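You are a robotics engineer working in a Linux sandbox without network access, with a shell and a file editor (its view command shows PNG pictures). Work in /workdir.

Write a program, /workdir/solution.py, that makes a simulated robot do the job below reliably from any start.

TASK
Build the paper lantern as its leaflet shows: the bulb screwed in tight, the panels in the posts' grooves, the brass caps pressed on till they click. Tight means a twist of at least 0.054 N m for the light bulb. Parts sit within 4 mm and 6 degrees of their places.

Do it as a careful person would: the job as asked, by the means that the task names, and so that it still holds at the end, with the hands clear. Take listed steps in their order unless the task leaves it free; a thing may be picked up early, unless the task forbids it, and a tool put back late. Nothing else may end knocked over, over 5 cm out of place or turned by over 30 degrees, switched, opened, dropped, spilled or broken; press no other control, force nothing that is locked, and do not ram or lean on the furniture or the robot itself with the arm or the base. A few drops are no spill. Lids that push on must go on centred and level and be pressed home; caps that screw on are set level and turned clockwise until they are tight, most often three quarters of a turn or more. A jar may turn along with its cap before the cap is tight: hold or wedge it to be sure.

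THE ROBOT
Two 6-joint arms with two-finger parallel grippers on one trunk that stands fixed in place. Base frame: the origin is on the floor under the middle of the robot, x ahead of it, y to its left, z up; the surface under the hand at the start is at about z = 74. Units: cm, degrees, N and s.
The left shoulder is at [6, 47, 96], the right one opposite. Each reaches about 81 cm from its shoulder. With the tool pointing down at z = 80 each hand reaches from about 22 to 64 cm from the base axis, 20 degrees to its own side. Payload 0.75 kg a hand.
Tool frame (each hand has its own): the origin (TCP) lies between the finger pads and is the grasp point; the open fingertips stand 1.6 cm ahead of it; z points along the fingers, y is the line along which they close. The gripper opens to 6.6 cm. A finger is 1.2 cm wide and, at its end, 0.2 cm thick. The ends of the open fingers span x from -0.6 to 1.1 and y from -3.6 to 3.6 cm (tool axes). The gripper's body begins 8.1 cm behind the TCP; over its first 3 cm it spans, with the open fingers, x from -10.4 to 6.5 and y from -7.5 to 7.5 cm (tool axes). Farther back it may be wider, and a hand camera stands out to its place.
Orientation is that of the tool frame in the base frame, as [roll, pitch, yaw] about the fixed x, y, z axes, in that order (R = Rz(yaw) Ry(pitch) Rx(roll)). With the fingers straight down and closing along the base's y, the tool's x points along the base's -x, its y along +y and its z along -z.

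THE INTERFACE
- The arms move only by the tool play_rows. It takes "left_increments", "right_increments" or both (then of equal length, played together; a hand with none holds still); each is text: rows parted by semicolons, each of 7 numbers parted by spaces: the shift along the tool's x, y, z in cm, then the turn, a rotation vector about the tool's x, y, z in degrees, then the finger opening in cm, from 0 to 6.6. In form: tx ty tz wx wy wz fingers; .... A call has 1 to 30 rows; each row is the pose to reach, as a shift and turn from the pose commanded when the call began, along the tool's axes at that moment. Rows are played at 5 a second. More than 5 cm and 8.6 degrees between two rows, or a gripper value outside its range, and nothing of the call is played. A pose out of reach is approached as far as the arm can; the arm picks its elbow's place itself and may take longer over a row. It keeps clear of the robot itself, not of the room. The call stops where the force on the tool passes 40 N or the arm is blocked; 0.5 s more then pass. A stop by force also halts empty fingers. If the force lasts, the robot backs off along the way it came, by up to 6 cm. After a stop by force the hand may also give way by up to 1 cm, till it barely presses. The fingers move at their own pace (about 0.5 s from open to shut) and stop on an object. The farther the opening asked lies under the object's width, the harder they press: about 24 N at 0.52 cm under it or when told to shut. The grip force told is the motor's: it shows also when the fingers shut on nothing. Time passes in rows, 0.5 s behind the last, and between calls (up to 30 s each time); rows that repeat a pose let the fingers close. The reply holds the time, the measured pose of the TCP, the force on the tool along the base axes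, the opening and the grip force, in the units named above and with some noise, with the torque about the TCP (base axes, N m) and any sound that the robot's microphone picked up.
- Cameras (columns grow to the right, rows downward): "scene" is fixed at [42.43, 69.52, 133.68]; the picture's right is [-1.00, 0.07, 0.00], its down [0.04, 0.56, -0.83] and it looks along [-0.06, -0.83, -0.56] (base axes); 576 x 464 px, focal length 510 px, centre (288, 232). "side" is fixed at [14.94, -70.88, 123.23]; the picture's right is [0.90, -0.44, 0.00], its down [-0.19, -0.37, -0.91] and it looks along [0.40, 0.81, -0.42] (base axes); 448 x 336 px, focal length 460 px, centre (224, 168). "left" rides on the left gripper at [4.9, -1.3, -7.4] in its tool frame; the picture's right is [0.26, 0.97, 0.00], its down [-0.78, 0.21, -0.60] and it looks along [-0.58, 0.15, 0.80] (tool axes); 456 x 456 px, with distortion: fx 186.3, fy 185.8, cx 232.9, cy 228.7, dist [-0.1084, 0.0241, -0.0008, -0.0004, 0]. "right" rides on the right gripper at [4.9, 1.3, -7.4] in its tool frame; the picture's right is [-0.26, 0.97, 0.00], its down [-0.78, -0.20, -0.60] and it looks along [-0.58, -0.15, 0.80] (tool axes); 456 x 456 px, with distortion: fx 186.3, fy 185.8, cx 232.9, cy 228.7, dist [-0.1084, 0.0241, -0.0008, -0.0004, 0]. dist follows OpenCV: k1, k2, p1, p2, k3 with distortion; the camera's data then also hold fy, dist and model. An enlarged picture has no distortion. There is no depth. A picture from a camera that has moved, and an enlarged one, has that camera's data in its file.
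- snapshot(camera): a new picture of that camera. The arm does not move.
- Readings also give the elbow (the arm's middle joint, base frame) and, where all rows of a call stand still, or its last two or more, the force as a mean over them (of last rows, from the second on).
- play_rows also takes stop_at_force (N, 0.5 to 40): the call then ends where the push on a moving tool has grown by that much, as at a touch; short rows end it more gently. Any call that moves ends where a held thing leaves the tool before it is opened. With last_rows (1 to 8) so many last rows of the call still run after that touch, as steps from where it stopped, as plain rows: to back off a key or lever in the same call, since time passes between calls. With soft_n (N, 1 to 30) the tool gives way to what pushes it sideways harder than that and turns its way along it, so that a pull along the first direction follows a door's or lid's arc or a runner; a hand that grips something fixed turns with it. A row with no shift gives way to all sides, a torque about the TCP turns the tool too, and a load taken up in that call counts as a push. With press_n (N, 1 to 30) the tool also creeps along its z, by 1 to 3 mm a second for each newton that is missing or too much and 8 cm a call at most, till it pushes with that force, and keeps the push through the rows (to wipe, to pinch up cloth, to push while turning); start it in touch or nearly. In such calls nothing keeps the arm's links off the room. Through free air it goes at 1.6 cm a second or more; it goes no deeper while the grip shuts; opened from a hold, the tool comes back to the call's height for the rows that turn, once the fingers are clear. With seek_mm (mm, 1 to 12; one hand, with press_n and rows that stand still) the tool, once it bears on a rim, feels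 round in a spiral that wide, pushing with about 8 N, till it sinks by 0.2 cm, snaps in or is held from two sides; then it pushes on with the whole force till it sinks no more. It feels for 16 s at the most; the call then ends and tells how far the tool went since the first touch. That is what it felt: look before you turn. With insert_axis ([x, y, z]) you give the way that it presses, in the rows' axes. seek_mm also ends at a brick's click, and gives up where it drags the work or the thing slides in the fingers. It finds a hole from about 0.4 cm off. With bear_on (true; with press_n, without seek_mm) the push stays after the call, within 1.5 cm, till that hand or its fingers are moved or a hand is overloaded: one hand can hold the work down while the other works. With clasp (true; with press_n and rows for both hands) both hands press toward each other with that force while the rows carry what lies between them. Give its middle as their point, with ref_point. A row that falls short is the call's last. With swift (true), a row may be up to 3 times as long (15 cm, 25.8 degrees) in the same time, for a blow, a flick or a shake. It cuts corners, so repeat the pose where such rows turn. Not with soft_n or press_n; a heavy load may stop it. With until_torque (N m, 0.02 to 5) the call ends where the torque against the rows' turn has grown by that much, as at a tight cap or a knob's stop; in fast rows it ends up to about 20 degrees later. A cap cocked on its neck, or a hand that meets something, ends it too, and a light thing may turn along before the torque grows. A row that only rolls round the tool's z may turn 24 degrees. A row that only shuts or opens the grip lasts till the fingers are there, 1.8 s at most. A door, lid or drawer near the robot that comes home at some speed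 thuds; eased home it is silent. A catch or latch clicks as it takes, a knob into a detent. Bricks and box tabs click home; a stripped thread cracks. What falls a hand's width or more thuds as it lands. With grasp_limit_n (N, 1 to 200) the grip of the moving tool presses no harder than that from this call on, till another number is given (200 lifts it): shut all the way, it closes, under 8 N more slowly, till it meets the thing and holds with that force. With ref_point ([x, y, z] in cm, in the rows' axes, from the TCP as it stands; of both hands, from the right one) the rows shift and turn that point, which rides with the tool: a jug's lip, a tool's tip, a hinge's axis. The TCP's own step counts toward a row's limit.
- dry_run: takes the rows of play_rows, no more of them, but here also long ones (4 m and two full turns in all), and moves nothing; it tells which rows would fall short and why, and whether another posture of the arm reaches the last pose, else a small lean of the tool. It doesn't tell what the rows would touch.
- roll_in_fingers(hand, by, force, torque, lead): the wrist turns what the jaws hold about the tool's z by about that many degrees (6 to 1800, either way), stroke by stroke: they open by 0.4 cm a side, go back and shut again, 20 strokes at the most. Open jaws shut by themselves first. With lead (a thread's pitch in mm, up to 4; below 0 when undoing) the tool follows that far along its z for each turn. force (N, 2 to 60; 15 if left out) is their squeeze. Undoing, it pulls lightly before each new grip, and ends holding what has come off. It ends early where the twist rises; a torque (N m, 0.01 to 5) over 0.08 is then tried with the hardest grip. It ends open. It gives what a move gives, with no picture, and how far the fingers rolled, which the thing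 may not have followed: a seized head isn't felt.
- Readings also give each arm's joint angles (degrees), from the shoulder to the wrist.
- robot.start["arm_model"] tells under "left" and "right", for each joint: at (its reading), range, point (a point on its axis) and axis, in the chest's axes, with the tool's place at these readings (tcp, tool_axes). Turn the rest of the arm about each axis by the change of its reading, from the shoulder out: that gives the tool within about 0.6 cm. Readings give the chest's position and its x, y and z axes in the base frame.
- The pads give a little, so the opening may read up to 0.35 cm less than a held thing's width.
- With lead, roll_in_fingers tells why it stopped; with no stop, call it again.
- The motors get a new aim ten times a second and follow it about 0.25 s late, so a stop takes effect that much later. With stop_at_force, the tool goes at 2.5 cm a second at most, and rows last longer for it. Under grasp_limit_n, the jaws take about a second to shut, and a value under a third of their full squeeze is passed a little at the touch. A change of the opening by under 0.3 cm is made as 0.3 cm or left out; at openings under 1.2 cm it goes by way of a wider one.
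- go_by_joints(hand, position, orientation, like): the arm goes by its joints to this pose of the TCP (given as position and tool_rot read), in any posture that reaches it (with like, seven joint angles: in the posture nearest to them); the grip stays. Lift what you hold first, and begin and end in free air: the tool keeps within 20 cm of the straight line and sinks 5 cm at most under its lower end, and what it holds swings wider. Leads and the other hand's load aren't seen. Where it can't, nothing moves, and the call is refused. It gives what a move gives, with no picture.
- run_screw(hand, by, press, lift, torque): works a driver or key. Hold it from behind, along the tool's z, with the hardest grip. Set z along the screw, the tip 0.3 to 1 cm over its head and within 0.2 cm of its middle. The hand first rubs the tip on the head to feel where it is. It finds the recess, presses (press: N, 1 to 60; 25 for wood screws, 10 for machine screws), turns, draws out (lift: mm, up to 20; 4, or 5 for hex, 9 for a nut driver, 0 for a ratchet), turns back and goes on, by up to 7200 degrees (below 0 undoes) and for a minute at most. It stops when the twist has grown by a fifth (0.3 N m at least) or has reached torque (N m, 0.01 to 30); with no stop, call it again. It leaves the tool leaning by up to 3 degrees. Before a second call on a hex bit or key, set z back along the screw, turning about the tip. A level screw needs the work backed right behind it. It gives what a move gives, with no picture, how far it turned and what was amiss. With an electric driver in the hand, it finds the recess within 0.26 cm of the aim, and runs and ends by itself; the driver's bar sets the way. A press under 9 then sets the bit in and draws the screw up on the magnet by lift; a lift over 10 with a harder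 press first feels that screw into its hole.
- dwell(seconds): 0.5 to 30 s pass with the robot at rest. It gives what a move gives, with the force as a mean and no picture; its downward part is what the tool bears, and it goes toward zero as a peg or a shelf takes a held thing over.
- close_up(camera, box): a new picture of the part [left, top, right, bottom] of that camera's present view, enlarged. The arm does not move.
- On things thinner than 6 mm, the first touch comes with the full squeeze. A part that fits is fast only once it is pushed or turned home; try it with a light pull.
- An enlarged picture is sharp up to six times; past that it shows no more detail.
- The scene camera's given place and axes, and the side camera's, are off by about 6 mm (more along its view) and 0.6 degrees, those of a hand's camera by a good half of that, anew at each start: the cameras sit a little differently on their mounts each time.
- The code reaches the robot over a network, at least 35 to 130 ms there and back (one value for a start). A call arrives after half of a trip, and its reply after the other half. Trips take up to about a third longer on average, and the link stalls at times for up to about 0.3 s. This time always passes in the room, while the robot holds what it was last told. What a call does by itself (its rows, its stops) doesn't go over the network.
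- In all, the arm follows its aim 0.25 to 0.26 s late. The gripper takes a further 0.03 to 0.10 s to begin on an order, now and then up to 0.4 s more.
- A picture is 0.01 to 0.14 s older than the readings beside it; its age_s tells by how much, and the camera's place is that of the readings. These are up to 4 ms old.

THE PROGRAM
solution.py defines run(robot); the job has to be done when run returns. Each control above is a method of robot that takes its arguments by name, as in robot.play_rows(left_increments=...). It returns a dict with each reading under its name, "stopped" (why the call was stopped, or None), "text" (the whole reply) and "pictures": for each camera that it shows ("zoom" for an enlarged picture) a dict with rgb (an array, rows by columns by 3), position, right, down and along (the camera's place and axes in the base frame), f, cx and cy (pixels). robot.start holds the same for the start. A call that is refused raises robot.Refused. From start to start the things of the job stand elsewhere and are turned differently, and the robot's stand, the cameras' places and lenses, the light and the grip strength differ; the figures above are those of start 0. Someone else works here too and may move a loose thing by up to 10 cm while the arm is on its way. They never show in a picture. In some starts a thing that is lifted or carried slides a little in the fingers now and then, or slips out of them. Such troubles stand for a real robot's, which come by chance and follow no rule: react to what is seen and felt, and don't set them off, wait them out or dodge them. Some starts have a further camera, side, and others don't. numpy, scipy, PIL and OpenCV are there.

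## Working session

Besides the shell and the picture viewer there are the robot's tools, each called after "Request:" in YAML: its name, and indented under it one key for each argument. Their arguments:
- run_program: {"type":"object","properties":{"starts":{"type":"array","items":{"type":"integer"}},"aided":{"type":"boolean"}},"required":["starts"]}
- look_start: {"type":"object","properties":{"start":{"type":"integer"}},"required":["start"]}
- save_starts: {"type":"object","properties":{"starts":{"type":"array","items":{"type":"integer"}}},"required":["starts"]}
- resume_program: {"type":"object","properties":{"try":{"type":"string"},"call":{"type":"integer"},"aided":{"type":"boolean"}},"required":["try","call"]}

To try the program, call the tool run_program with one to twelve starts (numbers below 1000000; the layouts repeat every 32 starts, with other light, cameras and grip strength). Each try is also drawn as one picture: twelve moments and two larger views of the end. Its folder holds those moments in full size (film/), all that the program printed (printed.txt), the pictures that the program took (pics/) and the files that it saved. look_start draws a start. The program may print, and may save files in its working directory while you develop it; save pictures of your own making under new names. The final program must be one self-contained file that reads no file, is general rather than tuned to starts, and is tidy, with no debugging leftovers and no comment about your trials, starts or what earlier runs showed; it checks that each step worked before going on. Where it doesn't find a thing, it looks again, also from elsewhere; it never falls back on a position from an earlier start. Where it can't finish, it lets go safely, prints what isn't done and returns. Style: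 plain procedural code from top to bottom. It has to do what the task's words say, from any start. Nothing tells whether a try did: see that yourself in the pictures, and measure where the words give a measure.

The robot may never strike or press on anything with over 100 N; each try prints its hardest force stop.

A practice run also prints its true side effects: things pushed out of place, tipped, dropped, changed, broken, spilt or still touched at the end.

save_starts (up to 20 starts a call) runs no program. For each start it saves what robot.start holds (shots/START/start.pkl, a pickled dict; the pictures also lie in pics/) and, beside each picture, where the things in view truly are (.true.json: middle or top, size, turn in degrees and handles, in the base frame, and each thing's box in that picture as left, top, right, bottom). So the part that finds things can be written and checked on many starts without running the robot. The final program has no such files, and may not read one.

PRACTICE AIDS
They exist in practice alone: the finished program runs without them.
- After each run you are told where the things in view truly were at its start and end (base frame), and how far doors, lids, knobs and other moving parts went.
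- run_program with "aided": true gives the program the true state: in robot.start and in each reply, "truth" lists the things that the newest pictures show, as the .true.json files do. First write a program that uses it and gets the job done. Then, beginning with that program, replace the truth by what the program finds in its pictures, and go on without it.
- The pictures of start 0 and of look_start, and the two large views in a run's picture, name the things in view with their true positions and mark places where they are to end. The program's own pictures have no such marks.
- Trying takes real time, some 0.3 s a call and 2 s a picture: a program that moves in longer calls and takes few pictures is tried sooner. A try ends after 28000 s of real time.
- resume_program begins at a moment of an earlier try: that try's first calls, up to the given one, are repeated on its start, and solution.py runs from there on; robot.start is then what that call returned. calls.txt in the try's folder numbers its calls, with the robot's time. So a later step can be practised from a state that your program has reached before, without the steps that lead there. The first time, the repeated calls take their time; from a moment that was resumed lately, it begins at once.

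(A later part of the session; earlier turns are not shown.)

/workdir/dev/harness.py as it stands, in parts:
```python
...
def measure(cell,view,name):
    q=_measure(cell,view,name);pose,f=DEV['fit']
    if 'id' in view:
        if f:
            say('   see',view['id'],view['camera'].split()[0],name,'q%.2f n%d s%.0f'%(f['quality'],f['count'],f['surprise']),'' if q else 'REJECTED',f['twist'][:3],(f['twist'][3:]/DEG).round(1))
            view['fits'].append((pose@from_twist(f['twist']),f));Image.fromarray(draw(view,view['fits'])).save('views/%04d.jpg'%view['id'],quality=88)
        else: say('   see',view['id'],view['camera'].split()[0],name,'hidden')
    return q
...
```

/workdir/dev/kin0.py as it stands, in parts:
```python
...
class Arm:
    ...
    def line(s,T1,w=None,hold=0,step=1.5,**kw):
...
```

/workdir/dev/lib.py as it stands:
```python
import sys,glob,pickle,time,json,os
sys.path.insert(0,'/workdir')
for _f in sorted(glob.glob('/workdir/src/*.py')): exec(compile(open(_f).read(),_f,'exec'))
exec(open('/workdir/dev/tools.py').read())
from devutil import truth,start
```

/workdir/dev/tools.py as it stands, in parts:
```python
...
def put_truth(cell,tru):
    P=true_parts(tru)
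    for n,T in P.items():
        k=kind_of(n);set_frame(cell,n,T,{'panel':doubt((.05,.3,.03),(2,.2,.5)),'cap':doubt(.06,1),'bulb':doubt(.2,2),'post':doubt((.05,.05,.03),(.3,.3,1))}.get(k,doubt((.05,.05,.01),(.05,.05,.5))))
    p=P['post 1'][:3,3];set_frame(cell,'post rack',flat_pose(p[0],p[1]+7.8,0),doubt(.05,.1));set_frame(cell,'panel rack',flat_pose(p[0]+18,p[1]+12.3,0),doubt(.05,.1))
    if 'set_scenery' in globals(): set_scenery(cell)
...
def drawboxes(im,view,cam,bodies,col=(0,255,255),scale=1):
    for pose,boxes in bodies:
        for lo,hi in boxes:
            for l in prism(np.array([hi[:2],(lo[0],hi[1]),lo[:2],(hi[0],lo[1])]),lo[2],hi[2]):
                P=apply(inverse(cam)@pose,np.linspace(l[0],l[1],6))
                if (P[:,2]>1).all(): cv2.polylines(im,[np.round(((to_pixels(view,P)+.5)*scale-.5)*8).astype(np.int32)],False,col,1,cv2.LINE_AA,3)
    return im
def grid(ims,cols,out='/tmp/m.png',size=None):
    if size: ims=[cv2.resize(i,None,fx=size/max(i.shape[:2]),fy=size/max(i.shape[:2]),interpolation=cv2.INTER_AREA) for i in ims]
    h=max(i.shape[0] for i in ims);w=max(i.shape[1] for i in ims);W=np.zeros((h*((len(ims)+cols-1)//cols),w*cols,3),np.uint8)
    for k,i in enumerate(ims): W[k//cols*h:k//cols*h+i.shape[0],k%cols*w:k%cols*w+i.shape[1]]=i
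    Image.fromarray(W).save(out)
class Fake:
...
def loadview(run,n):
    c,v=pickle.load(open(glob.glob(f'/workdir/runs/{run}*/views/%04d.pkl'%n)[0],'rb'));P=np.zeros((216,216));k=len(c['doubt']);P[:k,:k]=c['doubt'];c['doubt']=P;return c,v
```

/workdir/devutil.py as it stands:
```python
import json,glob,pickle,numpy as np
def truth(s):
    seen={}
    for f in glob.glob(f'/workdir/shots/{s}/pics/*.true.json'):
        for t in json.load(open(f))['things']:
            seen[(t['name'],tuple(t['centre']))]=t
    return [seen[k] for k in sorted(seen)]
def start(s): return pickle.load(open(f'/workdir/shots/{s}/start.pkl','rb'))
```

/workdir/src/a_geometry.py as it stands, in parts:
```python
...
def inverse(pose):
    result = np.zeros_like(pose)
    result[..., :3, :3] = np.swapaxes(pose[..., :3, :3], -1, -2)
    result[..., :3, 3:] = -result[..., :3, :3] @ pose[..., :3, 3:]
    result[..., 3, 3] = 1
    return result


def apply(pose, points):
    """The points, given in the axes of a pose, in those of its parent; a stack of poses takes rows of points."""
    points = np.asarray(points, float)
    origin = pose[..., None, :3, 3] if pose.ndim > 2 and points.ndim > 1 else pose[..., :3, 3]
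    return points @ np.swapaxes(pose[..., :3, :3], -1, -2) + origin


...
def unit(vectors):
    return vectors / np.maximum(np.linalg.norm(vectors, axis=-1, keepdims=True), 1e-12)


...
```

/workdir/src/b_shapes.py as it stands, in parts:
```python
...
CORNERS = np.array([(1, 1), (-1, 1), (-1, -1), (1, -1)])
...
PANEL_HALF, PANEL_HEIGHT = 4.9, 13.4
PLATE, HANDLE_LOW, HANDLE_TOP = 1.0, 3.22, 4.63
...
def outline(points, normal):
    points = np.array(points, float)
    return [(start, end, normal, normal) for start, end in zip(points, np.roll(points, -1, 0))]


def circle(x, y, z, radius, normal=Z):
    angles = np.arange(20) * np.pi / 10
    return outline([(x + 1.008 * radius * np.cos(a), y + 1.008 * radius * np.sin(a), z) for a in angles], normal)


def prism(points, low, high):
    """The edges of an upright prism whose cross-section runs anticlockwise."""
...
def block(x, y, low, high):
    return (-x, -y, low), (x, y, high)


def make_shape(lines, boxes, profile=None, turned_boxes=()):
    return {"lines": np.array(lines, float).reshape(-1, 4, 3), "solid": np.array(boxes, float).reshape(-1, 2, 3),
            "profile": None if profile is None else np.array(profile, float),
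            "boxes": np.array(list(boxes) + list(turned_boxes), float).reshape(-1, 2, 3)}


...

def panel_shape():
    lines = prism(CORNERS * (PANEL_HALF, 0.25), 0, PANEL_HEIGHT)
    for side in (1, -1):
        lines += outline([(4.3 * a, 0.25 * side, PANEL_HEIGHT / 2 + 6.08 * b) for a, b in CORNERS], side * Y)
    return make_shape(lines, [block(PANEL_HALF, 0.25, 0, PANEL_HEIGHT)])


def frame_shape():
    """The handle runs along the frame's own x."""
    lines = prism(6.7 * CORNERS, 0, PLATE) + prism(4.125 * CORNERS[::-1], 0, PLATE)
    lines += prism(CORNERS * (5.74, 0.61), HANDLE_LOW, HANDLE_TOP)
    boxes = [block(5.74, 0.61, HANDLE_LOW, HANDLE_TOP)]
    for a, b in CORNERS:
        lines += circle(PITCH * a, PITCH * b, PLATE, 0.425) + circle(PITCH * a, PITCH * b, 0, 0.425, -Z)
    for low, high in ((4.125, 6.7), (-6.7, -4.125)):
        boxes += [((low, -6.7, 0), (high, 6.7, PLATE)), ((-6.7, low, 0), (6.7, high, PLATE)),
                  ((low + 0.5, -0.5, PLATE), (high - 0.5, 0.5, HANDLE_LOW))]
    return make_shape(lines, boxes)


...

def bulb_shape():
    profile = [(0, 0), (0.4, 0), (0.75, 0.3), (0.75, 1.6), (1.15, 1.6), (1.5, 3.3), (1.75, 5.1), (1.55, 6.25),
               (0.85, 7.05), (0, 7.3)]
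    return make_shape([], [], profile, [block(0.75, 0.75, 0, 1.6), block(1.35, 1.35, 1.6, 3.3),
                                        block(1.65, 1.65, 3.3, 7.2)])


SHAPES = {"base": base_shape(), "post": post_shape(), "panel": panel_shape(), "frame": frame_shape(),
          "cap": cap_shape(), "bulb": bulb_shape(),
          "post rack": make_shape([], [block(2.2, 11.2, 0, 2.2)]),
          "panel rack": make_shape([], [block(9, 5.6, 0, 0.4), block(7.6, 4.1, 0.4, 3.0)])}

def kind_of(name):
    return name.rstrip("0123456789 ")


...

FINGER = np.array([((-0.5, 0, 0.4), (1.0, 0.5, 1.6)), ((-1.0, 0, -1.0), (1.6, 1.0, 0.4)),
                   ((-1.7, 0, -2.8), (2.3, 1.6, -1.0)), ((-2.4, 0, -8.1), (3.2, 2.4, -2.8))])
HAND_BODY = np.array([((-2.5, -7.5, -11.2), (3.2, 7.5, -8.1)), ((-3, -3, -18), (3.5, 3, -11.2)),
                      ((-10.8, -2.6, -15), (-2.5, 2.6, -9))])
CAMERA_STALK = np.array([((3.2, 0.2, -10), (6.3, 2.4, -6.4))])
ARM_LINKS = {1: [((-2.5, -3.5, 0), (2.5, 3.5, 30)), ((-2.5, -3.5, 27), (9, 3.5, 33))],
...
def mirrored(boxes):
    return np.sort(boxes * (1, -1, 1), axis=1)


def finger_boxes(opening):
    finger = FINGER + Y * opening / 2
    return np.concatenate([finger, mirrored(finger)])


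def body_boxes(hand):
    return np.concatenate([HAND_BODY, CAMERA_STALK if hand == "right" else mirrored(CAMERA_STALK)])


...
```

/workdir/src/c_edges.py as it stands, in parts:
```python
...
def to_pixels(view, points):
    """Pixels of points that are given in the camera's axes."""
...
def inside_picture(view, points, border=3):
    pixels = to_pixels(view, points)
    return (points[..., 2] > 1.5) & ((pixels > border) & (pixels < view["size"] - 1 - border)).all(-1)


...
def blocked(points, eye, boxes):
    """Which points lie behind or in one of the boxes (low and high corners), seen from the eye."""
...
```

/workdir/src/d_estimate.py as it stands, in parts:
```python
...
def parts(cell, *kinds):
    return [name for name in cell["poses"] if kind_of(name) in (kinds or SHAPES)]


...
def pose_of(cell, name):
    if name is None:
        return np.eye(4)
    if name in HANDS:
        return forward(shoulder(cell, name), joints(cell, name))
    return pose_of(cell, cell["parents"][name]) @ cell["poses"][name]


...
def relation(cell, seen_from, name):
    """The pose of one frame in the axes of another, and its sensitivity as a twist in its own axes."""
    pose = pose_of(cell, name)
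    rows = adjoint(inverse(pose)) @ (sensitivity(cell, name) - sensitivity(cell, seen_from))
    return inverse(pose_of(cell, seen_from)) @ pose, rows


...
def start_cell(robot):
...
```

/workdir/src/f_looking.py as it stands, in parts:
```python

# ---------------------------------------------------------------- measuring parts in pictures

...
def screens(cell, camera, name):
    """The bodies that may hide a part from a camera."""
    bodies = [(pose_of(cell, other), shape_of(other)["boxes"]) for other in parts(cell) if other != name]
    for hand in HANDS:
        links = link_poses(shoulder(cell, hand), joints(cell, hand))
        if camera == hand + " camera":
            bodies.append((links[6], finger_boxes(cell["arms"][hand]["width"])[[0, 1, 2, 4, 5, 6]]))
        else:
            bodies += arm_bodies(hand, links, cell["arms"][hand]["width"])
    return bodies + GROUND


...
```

View /tmp/m.png

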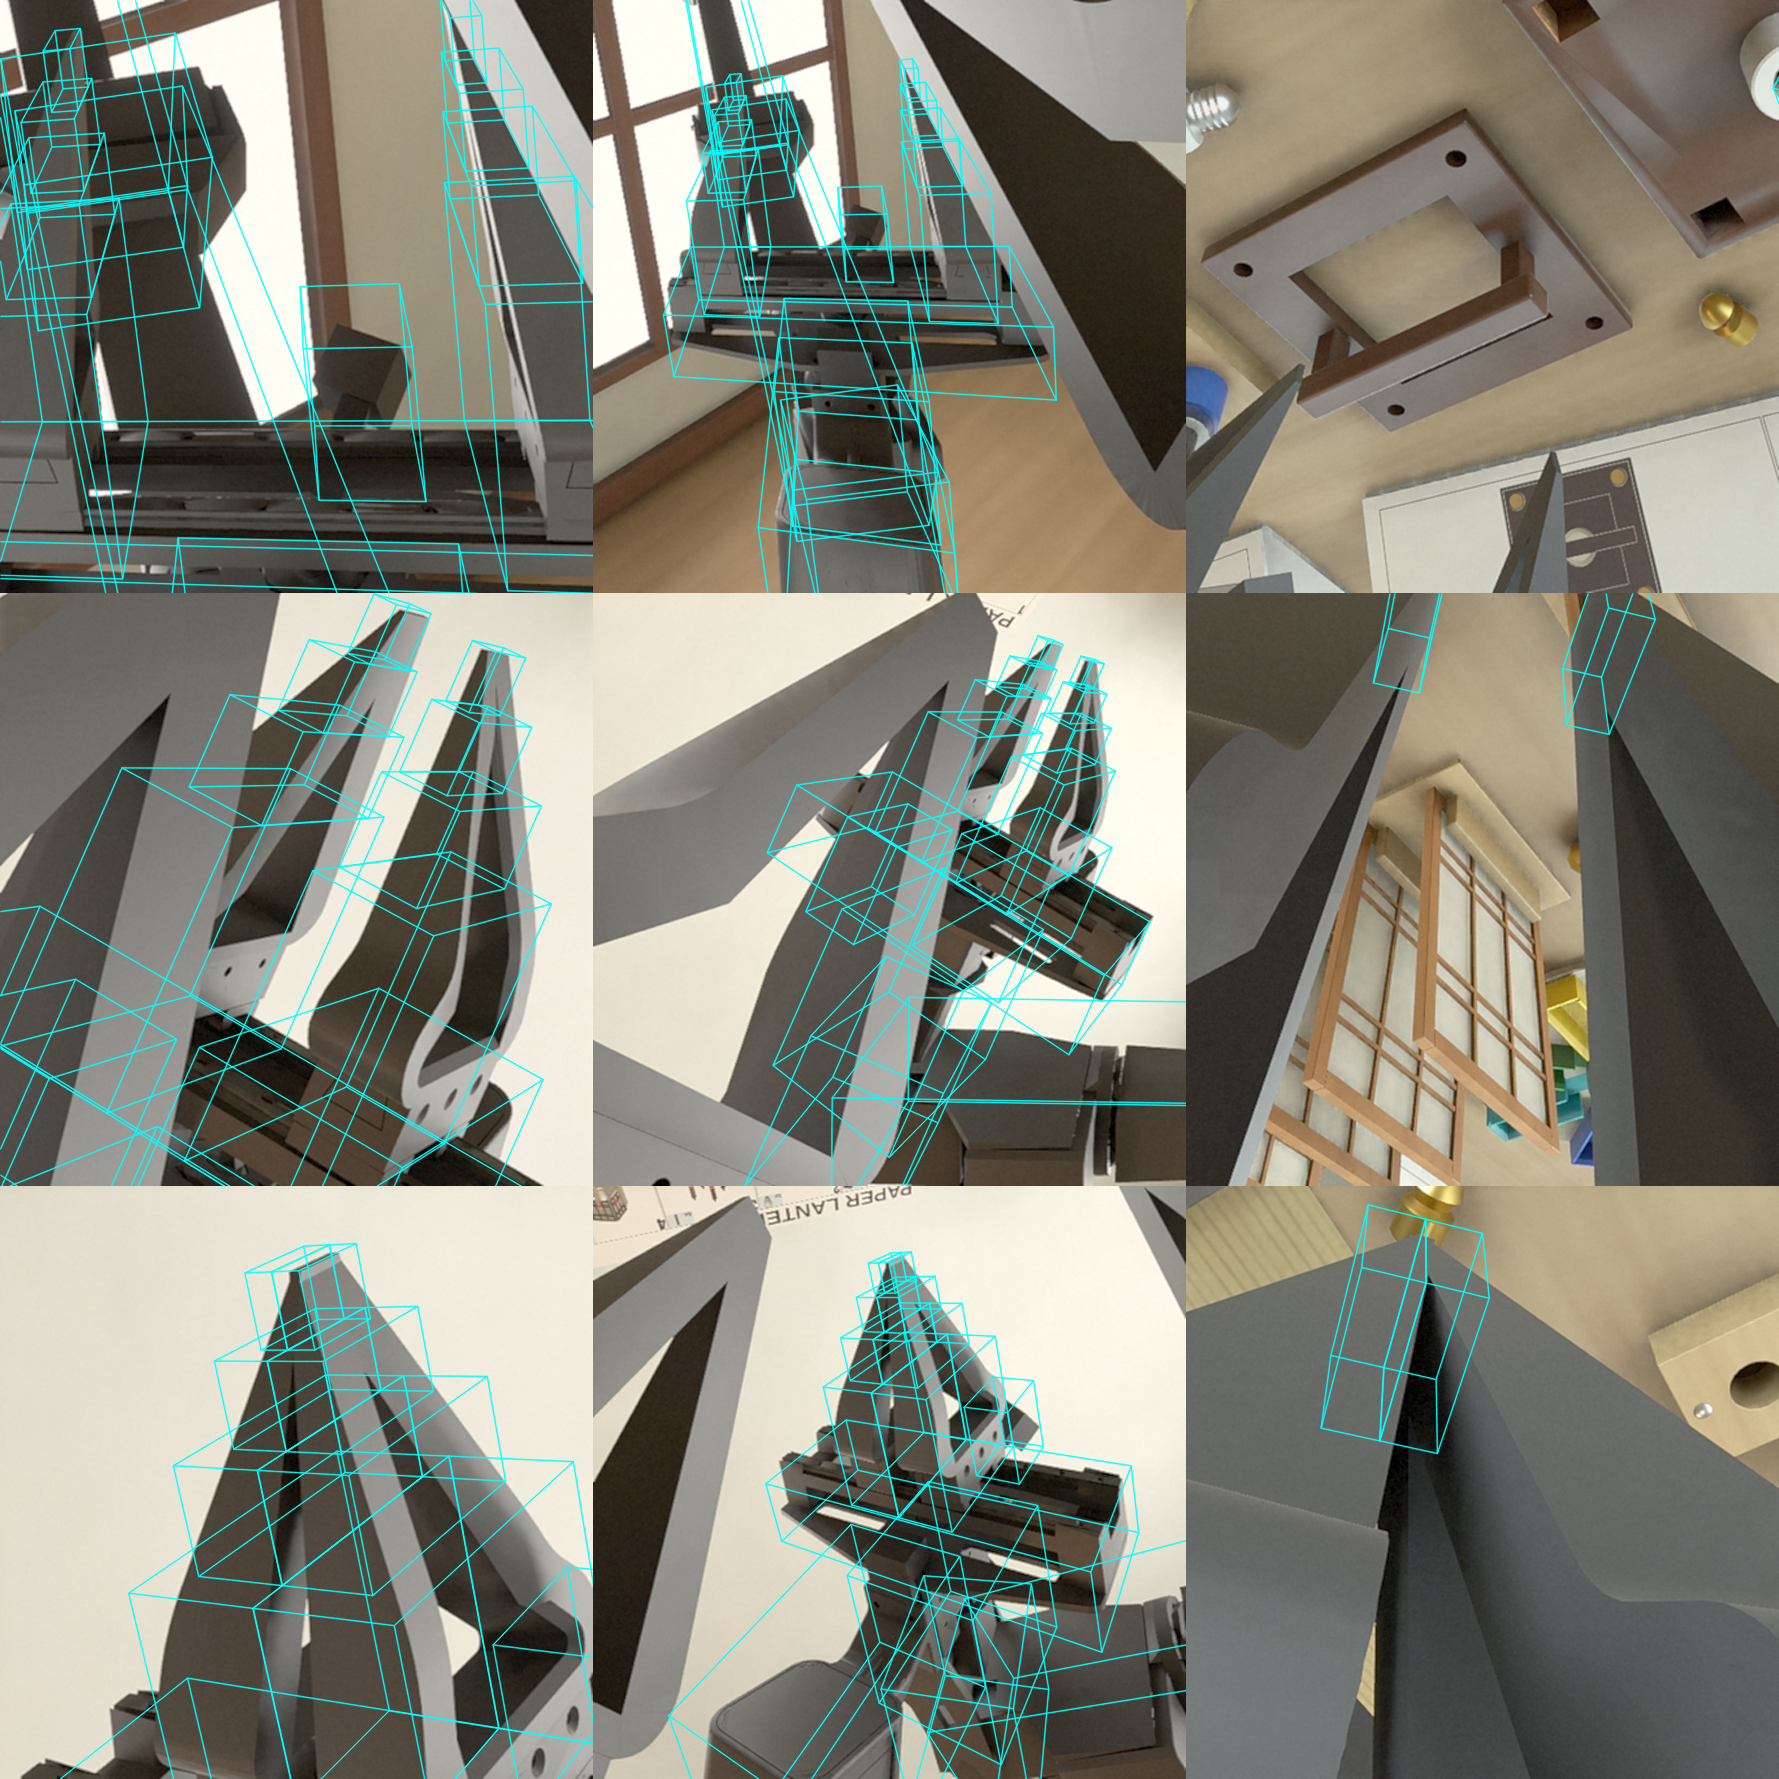

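```bash
cd /workdir; cat >> dev/tools.py <<'EOF'
def rect(v,pose,o,ex,ey,W,H,s=40):
    u,w=np.meshgrid(np.arange(W*s)/s,np.arange(H*s)/s);P=np.array(o)+u[...,None]*np.array(ex)+w[...,None]*np.array(ey)
    px=to_pixels(v,apply(pose,P.reshape(-1,3))).reshape(P.shape[:2]+(2,)).astype(np.float32)
    im=cv2.remap(v['rgb'],px[...,0],px[...,1],cv2.INTER_CUBIC)
    for k in range(W): cv2.line(im,(k*s,0),(k*s,8),(0,255,255))
    for k in range(H): cv2.line(im,(0,k*s),(8,k*s),(0,255,255))
    return im
EOF
cat > /tmp/a.py <<'EOF'
exec(open('/workdir/dev/lib.py').read())
ims=[]
for n in (55,57,59,61):
    c,v=loadview('010',n);measure(c,v,'panel 1');P=relation(c,v['camera'],'panel 1')[0];e=inverse(P)[:3,3];print(n,e,pose_of(c,'panel 1')[:3,3])
    if n in (57,61): ims.append(rect(v,P,(-6,0.25*np.sign(e[1]),14),X,-Z,12,15,40))
    im=cv2.resize(v['rgb'],(600,600));
    if n in(55,57): ims.append(drawboxes(im,v,pose_of(c,v['camera']),[(pose_of(c,'panel rack'),SHAPES['panel rack']['boxes'])],scale=600/456))
for n in (46,48,50,52):
    c,v=loadview('010',n);P=relation(c,v['camera'],'bulb')[0];e=inverse(P)[:3,3];print(n,e);s=unit(np.cross(e,Z))
    if n in (46,48,52):ims.append(rect(v,P,-3*s+8*Z,s,-Z,6,9,66))
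c,v=loadview('010',64);ims.append(drawboxes(cv2.resize(v['rgb'],(600,600)),v,pose_of(c,v['camera']),[(pose_of(c,'post rack'),SHAPES['post rack']['boxes'])],scale=600/456))
grid(ims,4)
EOF
OMP_NUM_THREADS=1 python /tmp/a.py
```

```text
55 [-5.69 -2.87 24.74] [47.38 20.02 74.41]
57 [-18.03  -9.54  17.79] [47.33 20.05 74.42]
59 [ 1.66  1.69 26.22] [47.33 20.05 74.43]
61 [-11.86  -6.15  24.13] [47.33 20.06 74.43]
46 [-16.93  -6.16   2.04]
48 [-13.68 -10.31  11.49]
50 [ -8.37 -17.52  -8.55]
52 [-17.93 -16.79   4.22]
```

View /tmp/m.png

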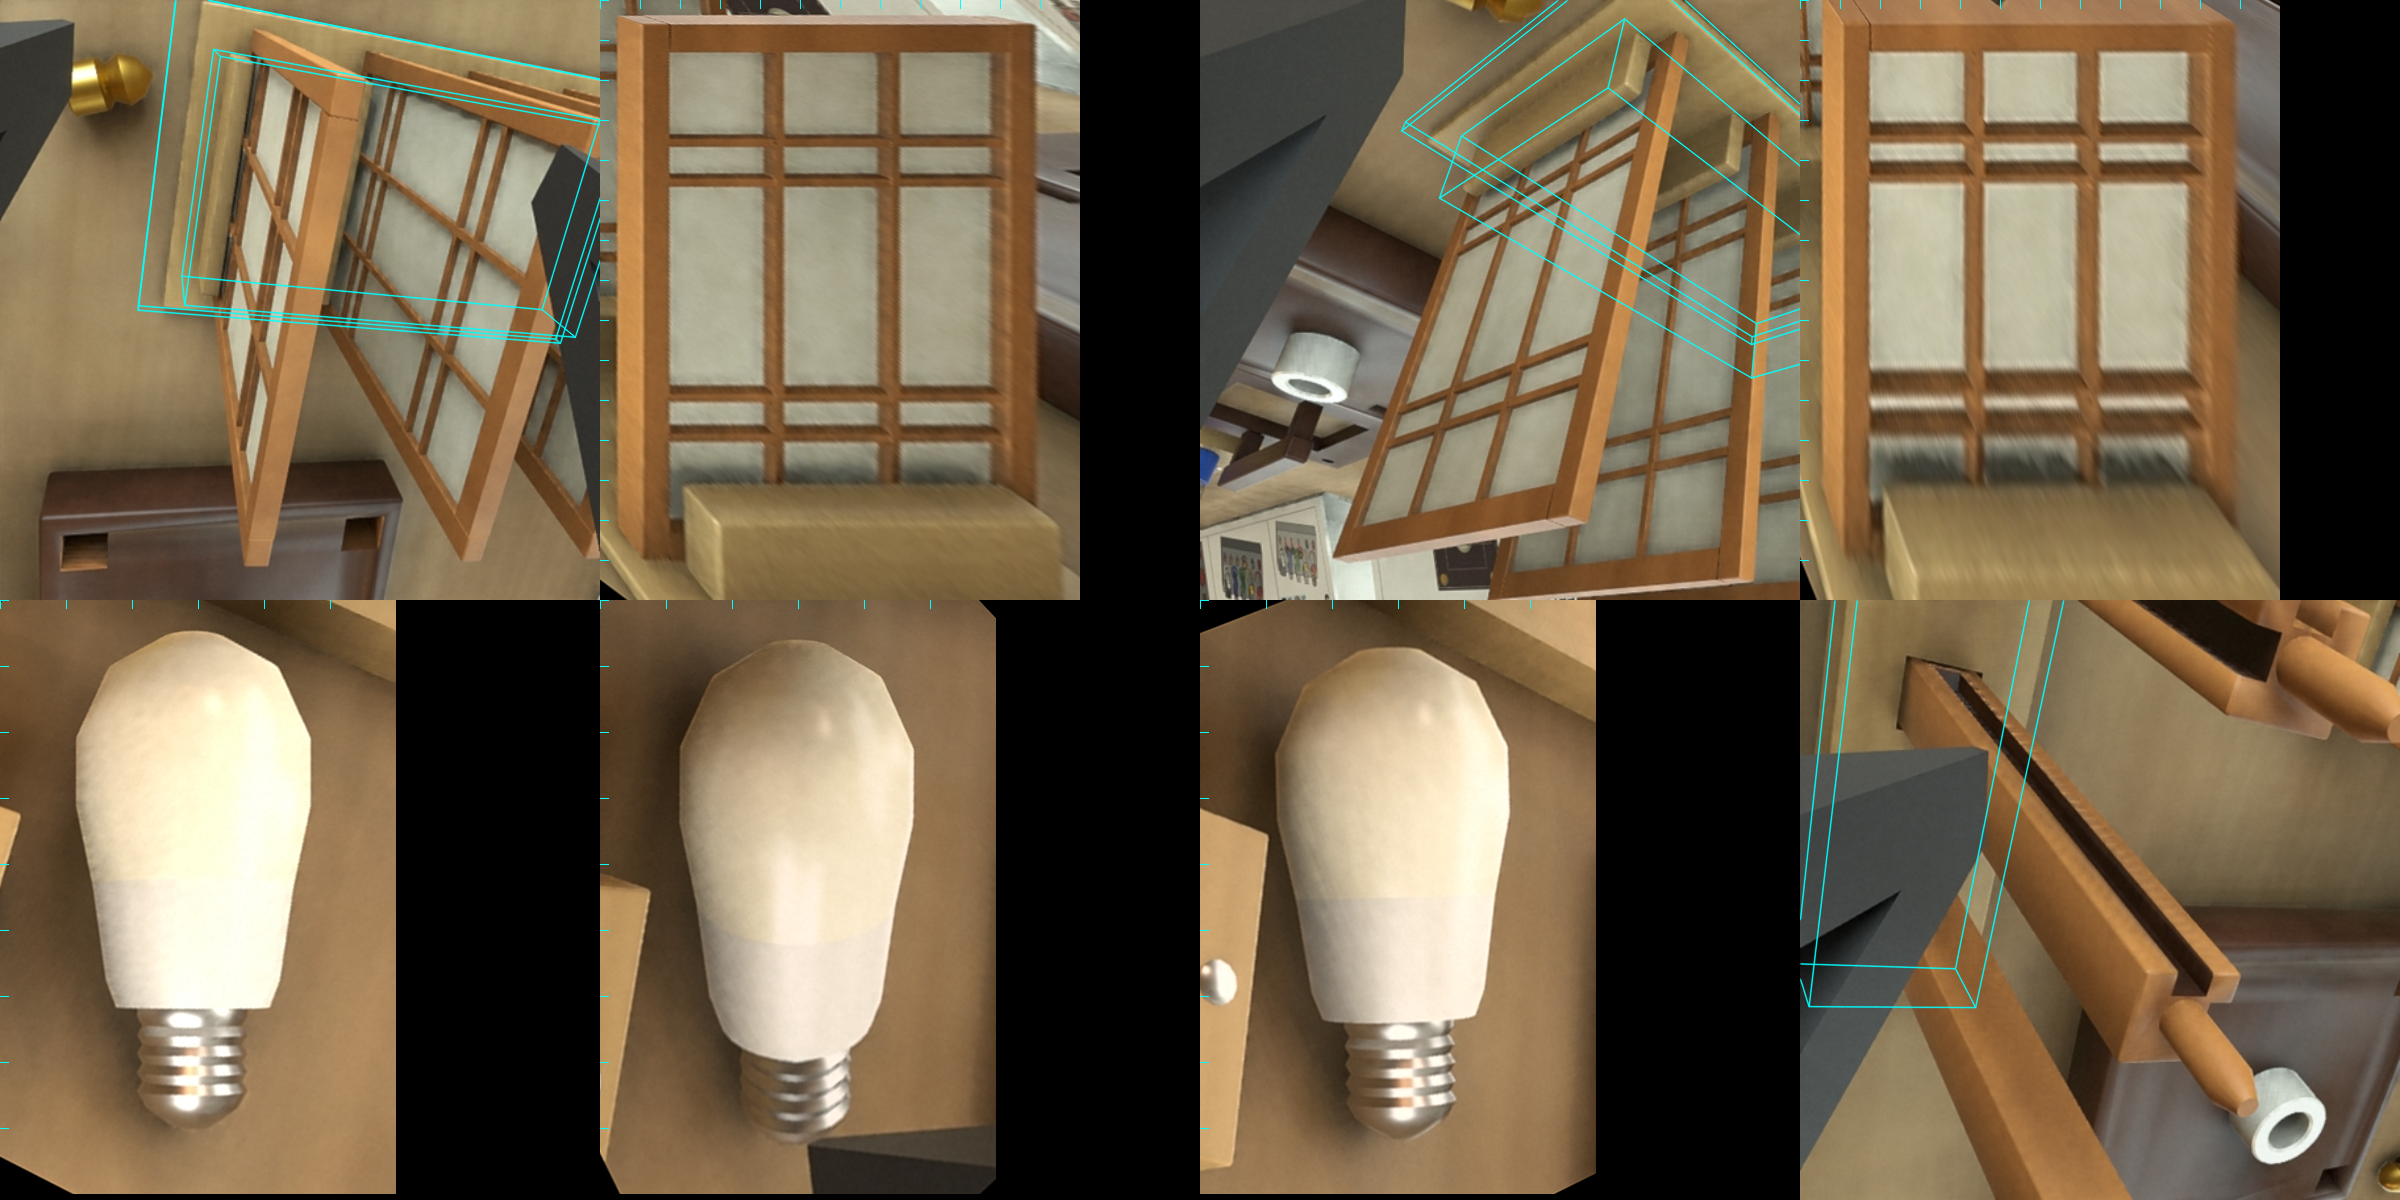

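```bash
cd /workdir; python - <<'EOF'
s=open('/workdir/src/b_shapes.py').read()
a=s.index('def panel_shape');b=s.index('def frame_shape')
s=s[:a]+'''def panel_shape():
    """The panel's own x runs along its width."""
    lines = prism(CORNERS * (PANEL_HALF, 0.25), 0, PANEL_HEIGHT)
    window = np.array([(4.23 * a, 0, PANEL_HEIGHT / 2 + 6.02 * b) for a, b in CORNERS])
    for start, end in zip(window, np.roll(window, -1, 0)):
        inward = unit(np.cross(end - start, Y))
        lines.append((start, end, inward, inward))
    lines += outline(window + 0.25 * Y, Y) + outline(window - 0.25 * Y, -Y)
    return make_shape(lines, [], None, [block(PANEL_HALF, 0.25, 0, PANEL_HEIGHT)])


'''+s[b:]
a=s.index('def bulb_shape');b=s.index('SHAPES = ')
s=s[:a]+'''def bulb_shape():
    profile = [(0, 0), (0.3, 0.07), (0.62, 0.3), (0.78, 0.55), (0.78, 1.76), (1.14, 1.76), (1.29, 2.3), (1.47, 3.63),
               (1.74, 4.87), (1.74, 5.84), (1.25, 6.9), (0.45, 7.33), (0, 7.38)]
    return make_shape([], [], profile, [block(0.75, 0.75, 0, 1.76), block(1.35, 1.35, 1.76, 3.6),
                                        block(1.65, 1.65, 3.6, 7.2)])


'''+s[b:]
s=s.replace('''def make_shape(lines, boxes, profile=None, turned_boxes=()):
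    return {"lines": np.array(lines, float).reshape(-1, 4, 3), "solid": np.array(boxes, float).reshape(-1, 2, 3),
            "profile": None if profile is None else np.array(profile, float),
            "boxes": np.array(list(boxes) + list(turned_boxes), float).reshape(-1, 2, 3)}''','''def make_shape(lines, solid, profile=None, more_boxes=()):
    return {"lines": np.array(lines, float).reshape(-1, 4, 3), "solid": np.array(solid, float).reshape(-1, 2, 3),
            "profile": None if profile is None else np.array(profile, float),
            "boxes": np.array(list(solid) + list(more_boxes), float).reshape(-1, 2, 3)}''')
s=s.replace("block(2.2, 11.2, 0, 2.2)","block(2.05, 10.6, 0, 2.2)").replace("block(9, 5.6, 0, 0.4), block(7.6, 4.1, 0.4, 3.0)","block(8.1, 5.5, 0, 0.4), block(7.2, 4.0, 0.4, 2.5)")
s=s.replace("((low + 0.5, -0.5, PLATE), (high - 0.5, 0.5, HANDLE_LOW))]","((0.9 * (low + high) / 2 - 0.6, -0.5, PLATE), (0.9 * (low + high) / 2 + 0.6, 0.5, HANDLE_LOW))]")
a=s.index('FINGER = ');b=s.index('HAND_BODY')
s=s[:a]+"FINGER_TIP = 1.55\n"+s[b:]
a=s.index('def finger_boxes');b=s.index('def body_boxes')
s=s[:a]+'''def finger_boxes(opening, slices=(0, 0.5, 1.2, 2.4, 4.2, 9.7)):
    """Both fingers as steps: they widen and thicken from the tip back."""
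    finger = np.array([((-0.3 - 0.31 * taper, opening / 2, FINGER_TIP - back),
                        (0.9 + 0.34 * taper, opening / 2 + 0.2 + 0.33 * taper, FINGER_TIP - front))
                       for front, back, taper in zip(slices, slices[1:], np.minimum(slices[1:], 6.6))])
    return np.concatenate([finger, mirrored(finger)])


'''+s[b:]
s=s.replace("((3.2, 0.2, -10), (6.3, 2.4, -6.4))","((3.2, 0.1, -10), (6.3, 2.5, -6.3))")
open('/workdir/src/b_shapes.py','w').write(s)
s=open('/workdir/src/f_looking.py').read()
s=s.replace('''finger_boxes(cell["arms"][hand]["width"])[[0, 1, 2, 4, 5, 6]]))''','''finger_boxes(cell["arms"][hand]["width"], np.arange(0, 9.1, 0.75))))''')
open('/workdir/src/f_looking.py','w').write(s)
EOF
cat > /tmp/a.py <<'EOF'
exec(open('/workdir/dev/lib.py').read())
rng=np.random.default_rng(0);R={}
def feats(rgb):
    L=np.log(rgb.astype(np.float32)+10);return np.stack([L[...,0]-L[...,1],L[...,1]-L[...,2],L.mean(-1)],-1)
PR={'base':lambda:np.c_[rng.uniform(-6,6,(60,2)),np.full(60,1.5)],'socket':lambda:np.c_[rng.uniform(-1,1,(30,2)),rng.uniform(3.2,4.5,30)],
'frame':lambda:np.c_[rng.uniform(-6,6,40),rng.choice([-5.4,5.4],40),np.full(40,.5)],'post':lambda:np.c_[rng.uniform(-.4,.4,(30,2)),rng.uniform(3,15,30)],
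'panel':lambda:np.c_[rng.choice([-4.6,4.6],30),np.zeros(30),rng.uniform(3,13,30)],'paper':lambda:np.c_[rng.choice([-2.9,0,2.9],30),np.zeros(30),rng.uniform(5,8.5,30)],
'cap':lambda:np.c_[rng.uniform(-.35,.35,(30,2)),rng.uniform(.4,2.1,30)],'bulb':lambda:np.c_[rng.uniform(-.8,.8,(40,2)),rng.uniform(2.5,6.5,40)]}
for s in range(16):
    st=start(s)
    for cam in st['pictures']:
        cell=start_cell(Fake(st));put_truth(cell,truth(s));C=cam+' camera';v=cell['lenses'][C]
        q=[measure(cell,v,n) for n in('base','frame','panel 1','post 1','post 4')]
        if sum(bool(x) for x in q)<3: continue
        F=feats(v['rgb']);T=inverse(pose_of(cell,C));o=pose_of(cell,'post rack')[:3,3]
        def samp(P,name):
            ok=inside_picture(v,apply(T,P));eye=pose_of(cell,C)[:3,3]
            for b,bx in screens(cell,C,name): ok&=~blocked(apply(inverse(b),P),apply(inverse(b),eye),bx)
            px=np.round(to_pixels(v,apply(T,P[ok]))).astype(int);return F[px[:,1],px[:,0]]
        P=np.c_[rng.uniform(30,62,1500),rng.uniform(-30,25,1500),np.full(1500,74.01)];ok=inside_picture(v,apply(T,P));px=np.round(to_pixels(v,apply(T,P[ok]))).astype(int);A=F[px[:,1],px[:,0]]
        tab=samp(o+np.c_[rng.uniform(-7,30,600),rng.uniform(-40,14,600),np.full(600,.01)],None)
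        ref=np.median(tab,0)
        R.setdefault('ref',[]).append(ref[None]);R.setdefault('referr',[]).append((np.median(A,0)-ref)[None]);R.setdefault('table',[]).append(tab-ref)
        for n in parts(cell):
            for k in {'base':['base','socket'],'panel':['panel','paper']}.get(kind_of(n),[kind_of(n)]):
                if k in PR: R.setdefault(k,[]).append(samp(apply(pose_of(cell,n),PR[k]()),n)-ref)
pickle.dump(R,open('/tmp/col.pkl','wb'))
for k,L in R.items():
    A=np.concatenate(L);print('%-7s'%k,len(L),*[np.percentile(A[:,i],[3,15,50,85,97]) for i in range(3)])
ims=[]
COL=dict(table=(128,128,128),base=(255,0,0),frame=(255,0,255),post=(255,160,0),panel=(120,80,0),paper=(0,255,255),cap=(255,255,0),bulb=(255,255,255),socket=(80,80,255))
for i,j in ((0,1),(0,2),(1,2)):
    im=np.zeros((600,600,3),np.uint8);lim=[(-.4,.6),(-.6,1.2),(-1.8,1.2)]
    pts=[(p,c) for k,c in COL.items() for p in rng.permutation(np.concatenate(R[k]))[:900 if k!='table' else 2500]]
    for t in rng.permutation(len(pts)):
        p,c=pts[t];cv2.circle(im,(int((p[i]-lim[i][0])/(lim[i][1]-lim[i][0])*600),600-int((p[j]-lim[j][0])/(lim[j][1]-lim[j][0])*600)),1,c,-1)
    ims.append(im)
grid(ims,3)
EOF
OMP_NUM_THREADS=1 python /tmp/a.py
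```

```text
ref     61 [0.09 0.12 0.15 0.17 0.2 ] [0.18 0.22 0.25 0.28 0.29] [4.49 4.61 4.77 4.86 4.91]
referr  61 [-0.02 -0.01 -0.    0.01  0.02] [-0.05 -0.03 -0.02 -0.    0.02] [-0.3  -0.22 -0.18 -0.11 -0.07]
table   61 [-0.06 -0.02  0.    0.02  0.05] [-0.11 -0.04  0.    0.03  0.09] [-0.45 -0.22  0.    0.12  0.27]
cap     244 [-0.08  0.    0.09  0.2   0.33] [0.09 0.27 0.52 0.95 1.38] [-1.34 -0.88 -0.3   0.23  0.61]
base    61 [-0.15 -0.09  0.03  0.11  0.25] [-0.26 -0.22 -0.14 -0.08  0.05] [-1.23 -0.69 -0.46 -0.07  0.44]
socket  61 [-0.18 -0.16 -0.14 -0.07 -0.02] [-0.25 -0.23 -0.18 -0.09 -0.01] [-1.03 -0.5   0.08  0.65  0.74]
post    244 [0.12 0.18 0.24 0.3  0.38] [-0.01  0.1   0.21  0.3   0.44] [-1.32 -0.81 -0.39 -0.13  0.24]
frame   61 [-0.11 -0.08  0.01  0.09  0.18] [-0.26 -0.24 -0.16 -0.08 -0.  ] [-1.24 -0.63 -0.42 -0.16 -0.02]
bulb    61 [-0.17 -0.16 -0.13 -0.09 -0.05] [-0.25 -0.21 -0.17 -0.1  -0.03] [0.06 0.35 0.55 0.67 0.73]
panel   244 [-0.05  0.07  0.19  0.25  0.3 ] [-0.09  0.03  0.18  0.27  0.39] [-0.95 -0.61 -0.4  -0.08  0.27]
paper   244 [-0.14 -0.12 -0.09 -0.04  0.1 ] [-0.16 -0.14 -0.1  -0.05  0.09] [-0.43 -0.08  0.18  0.35  0.42]
```

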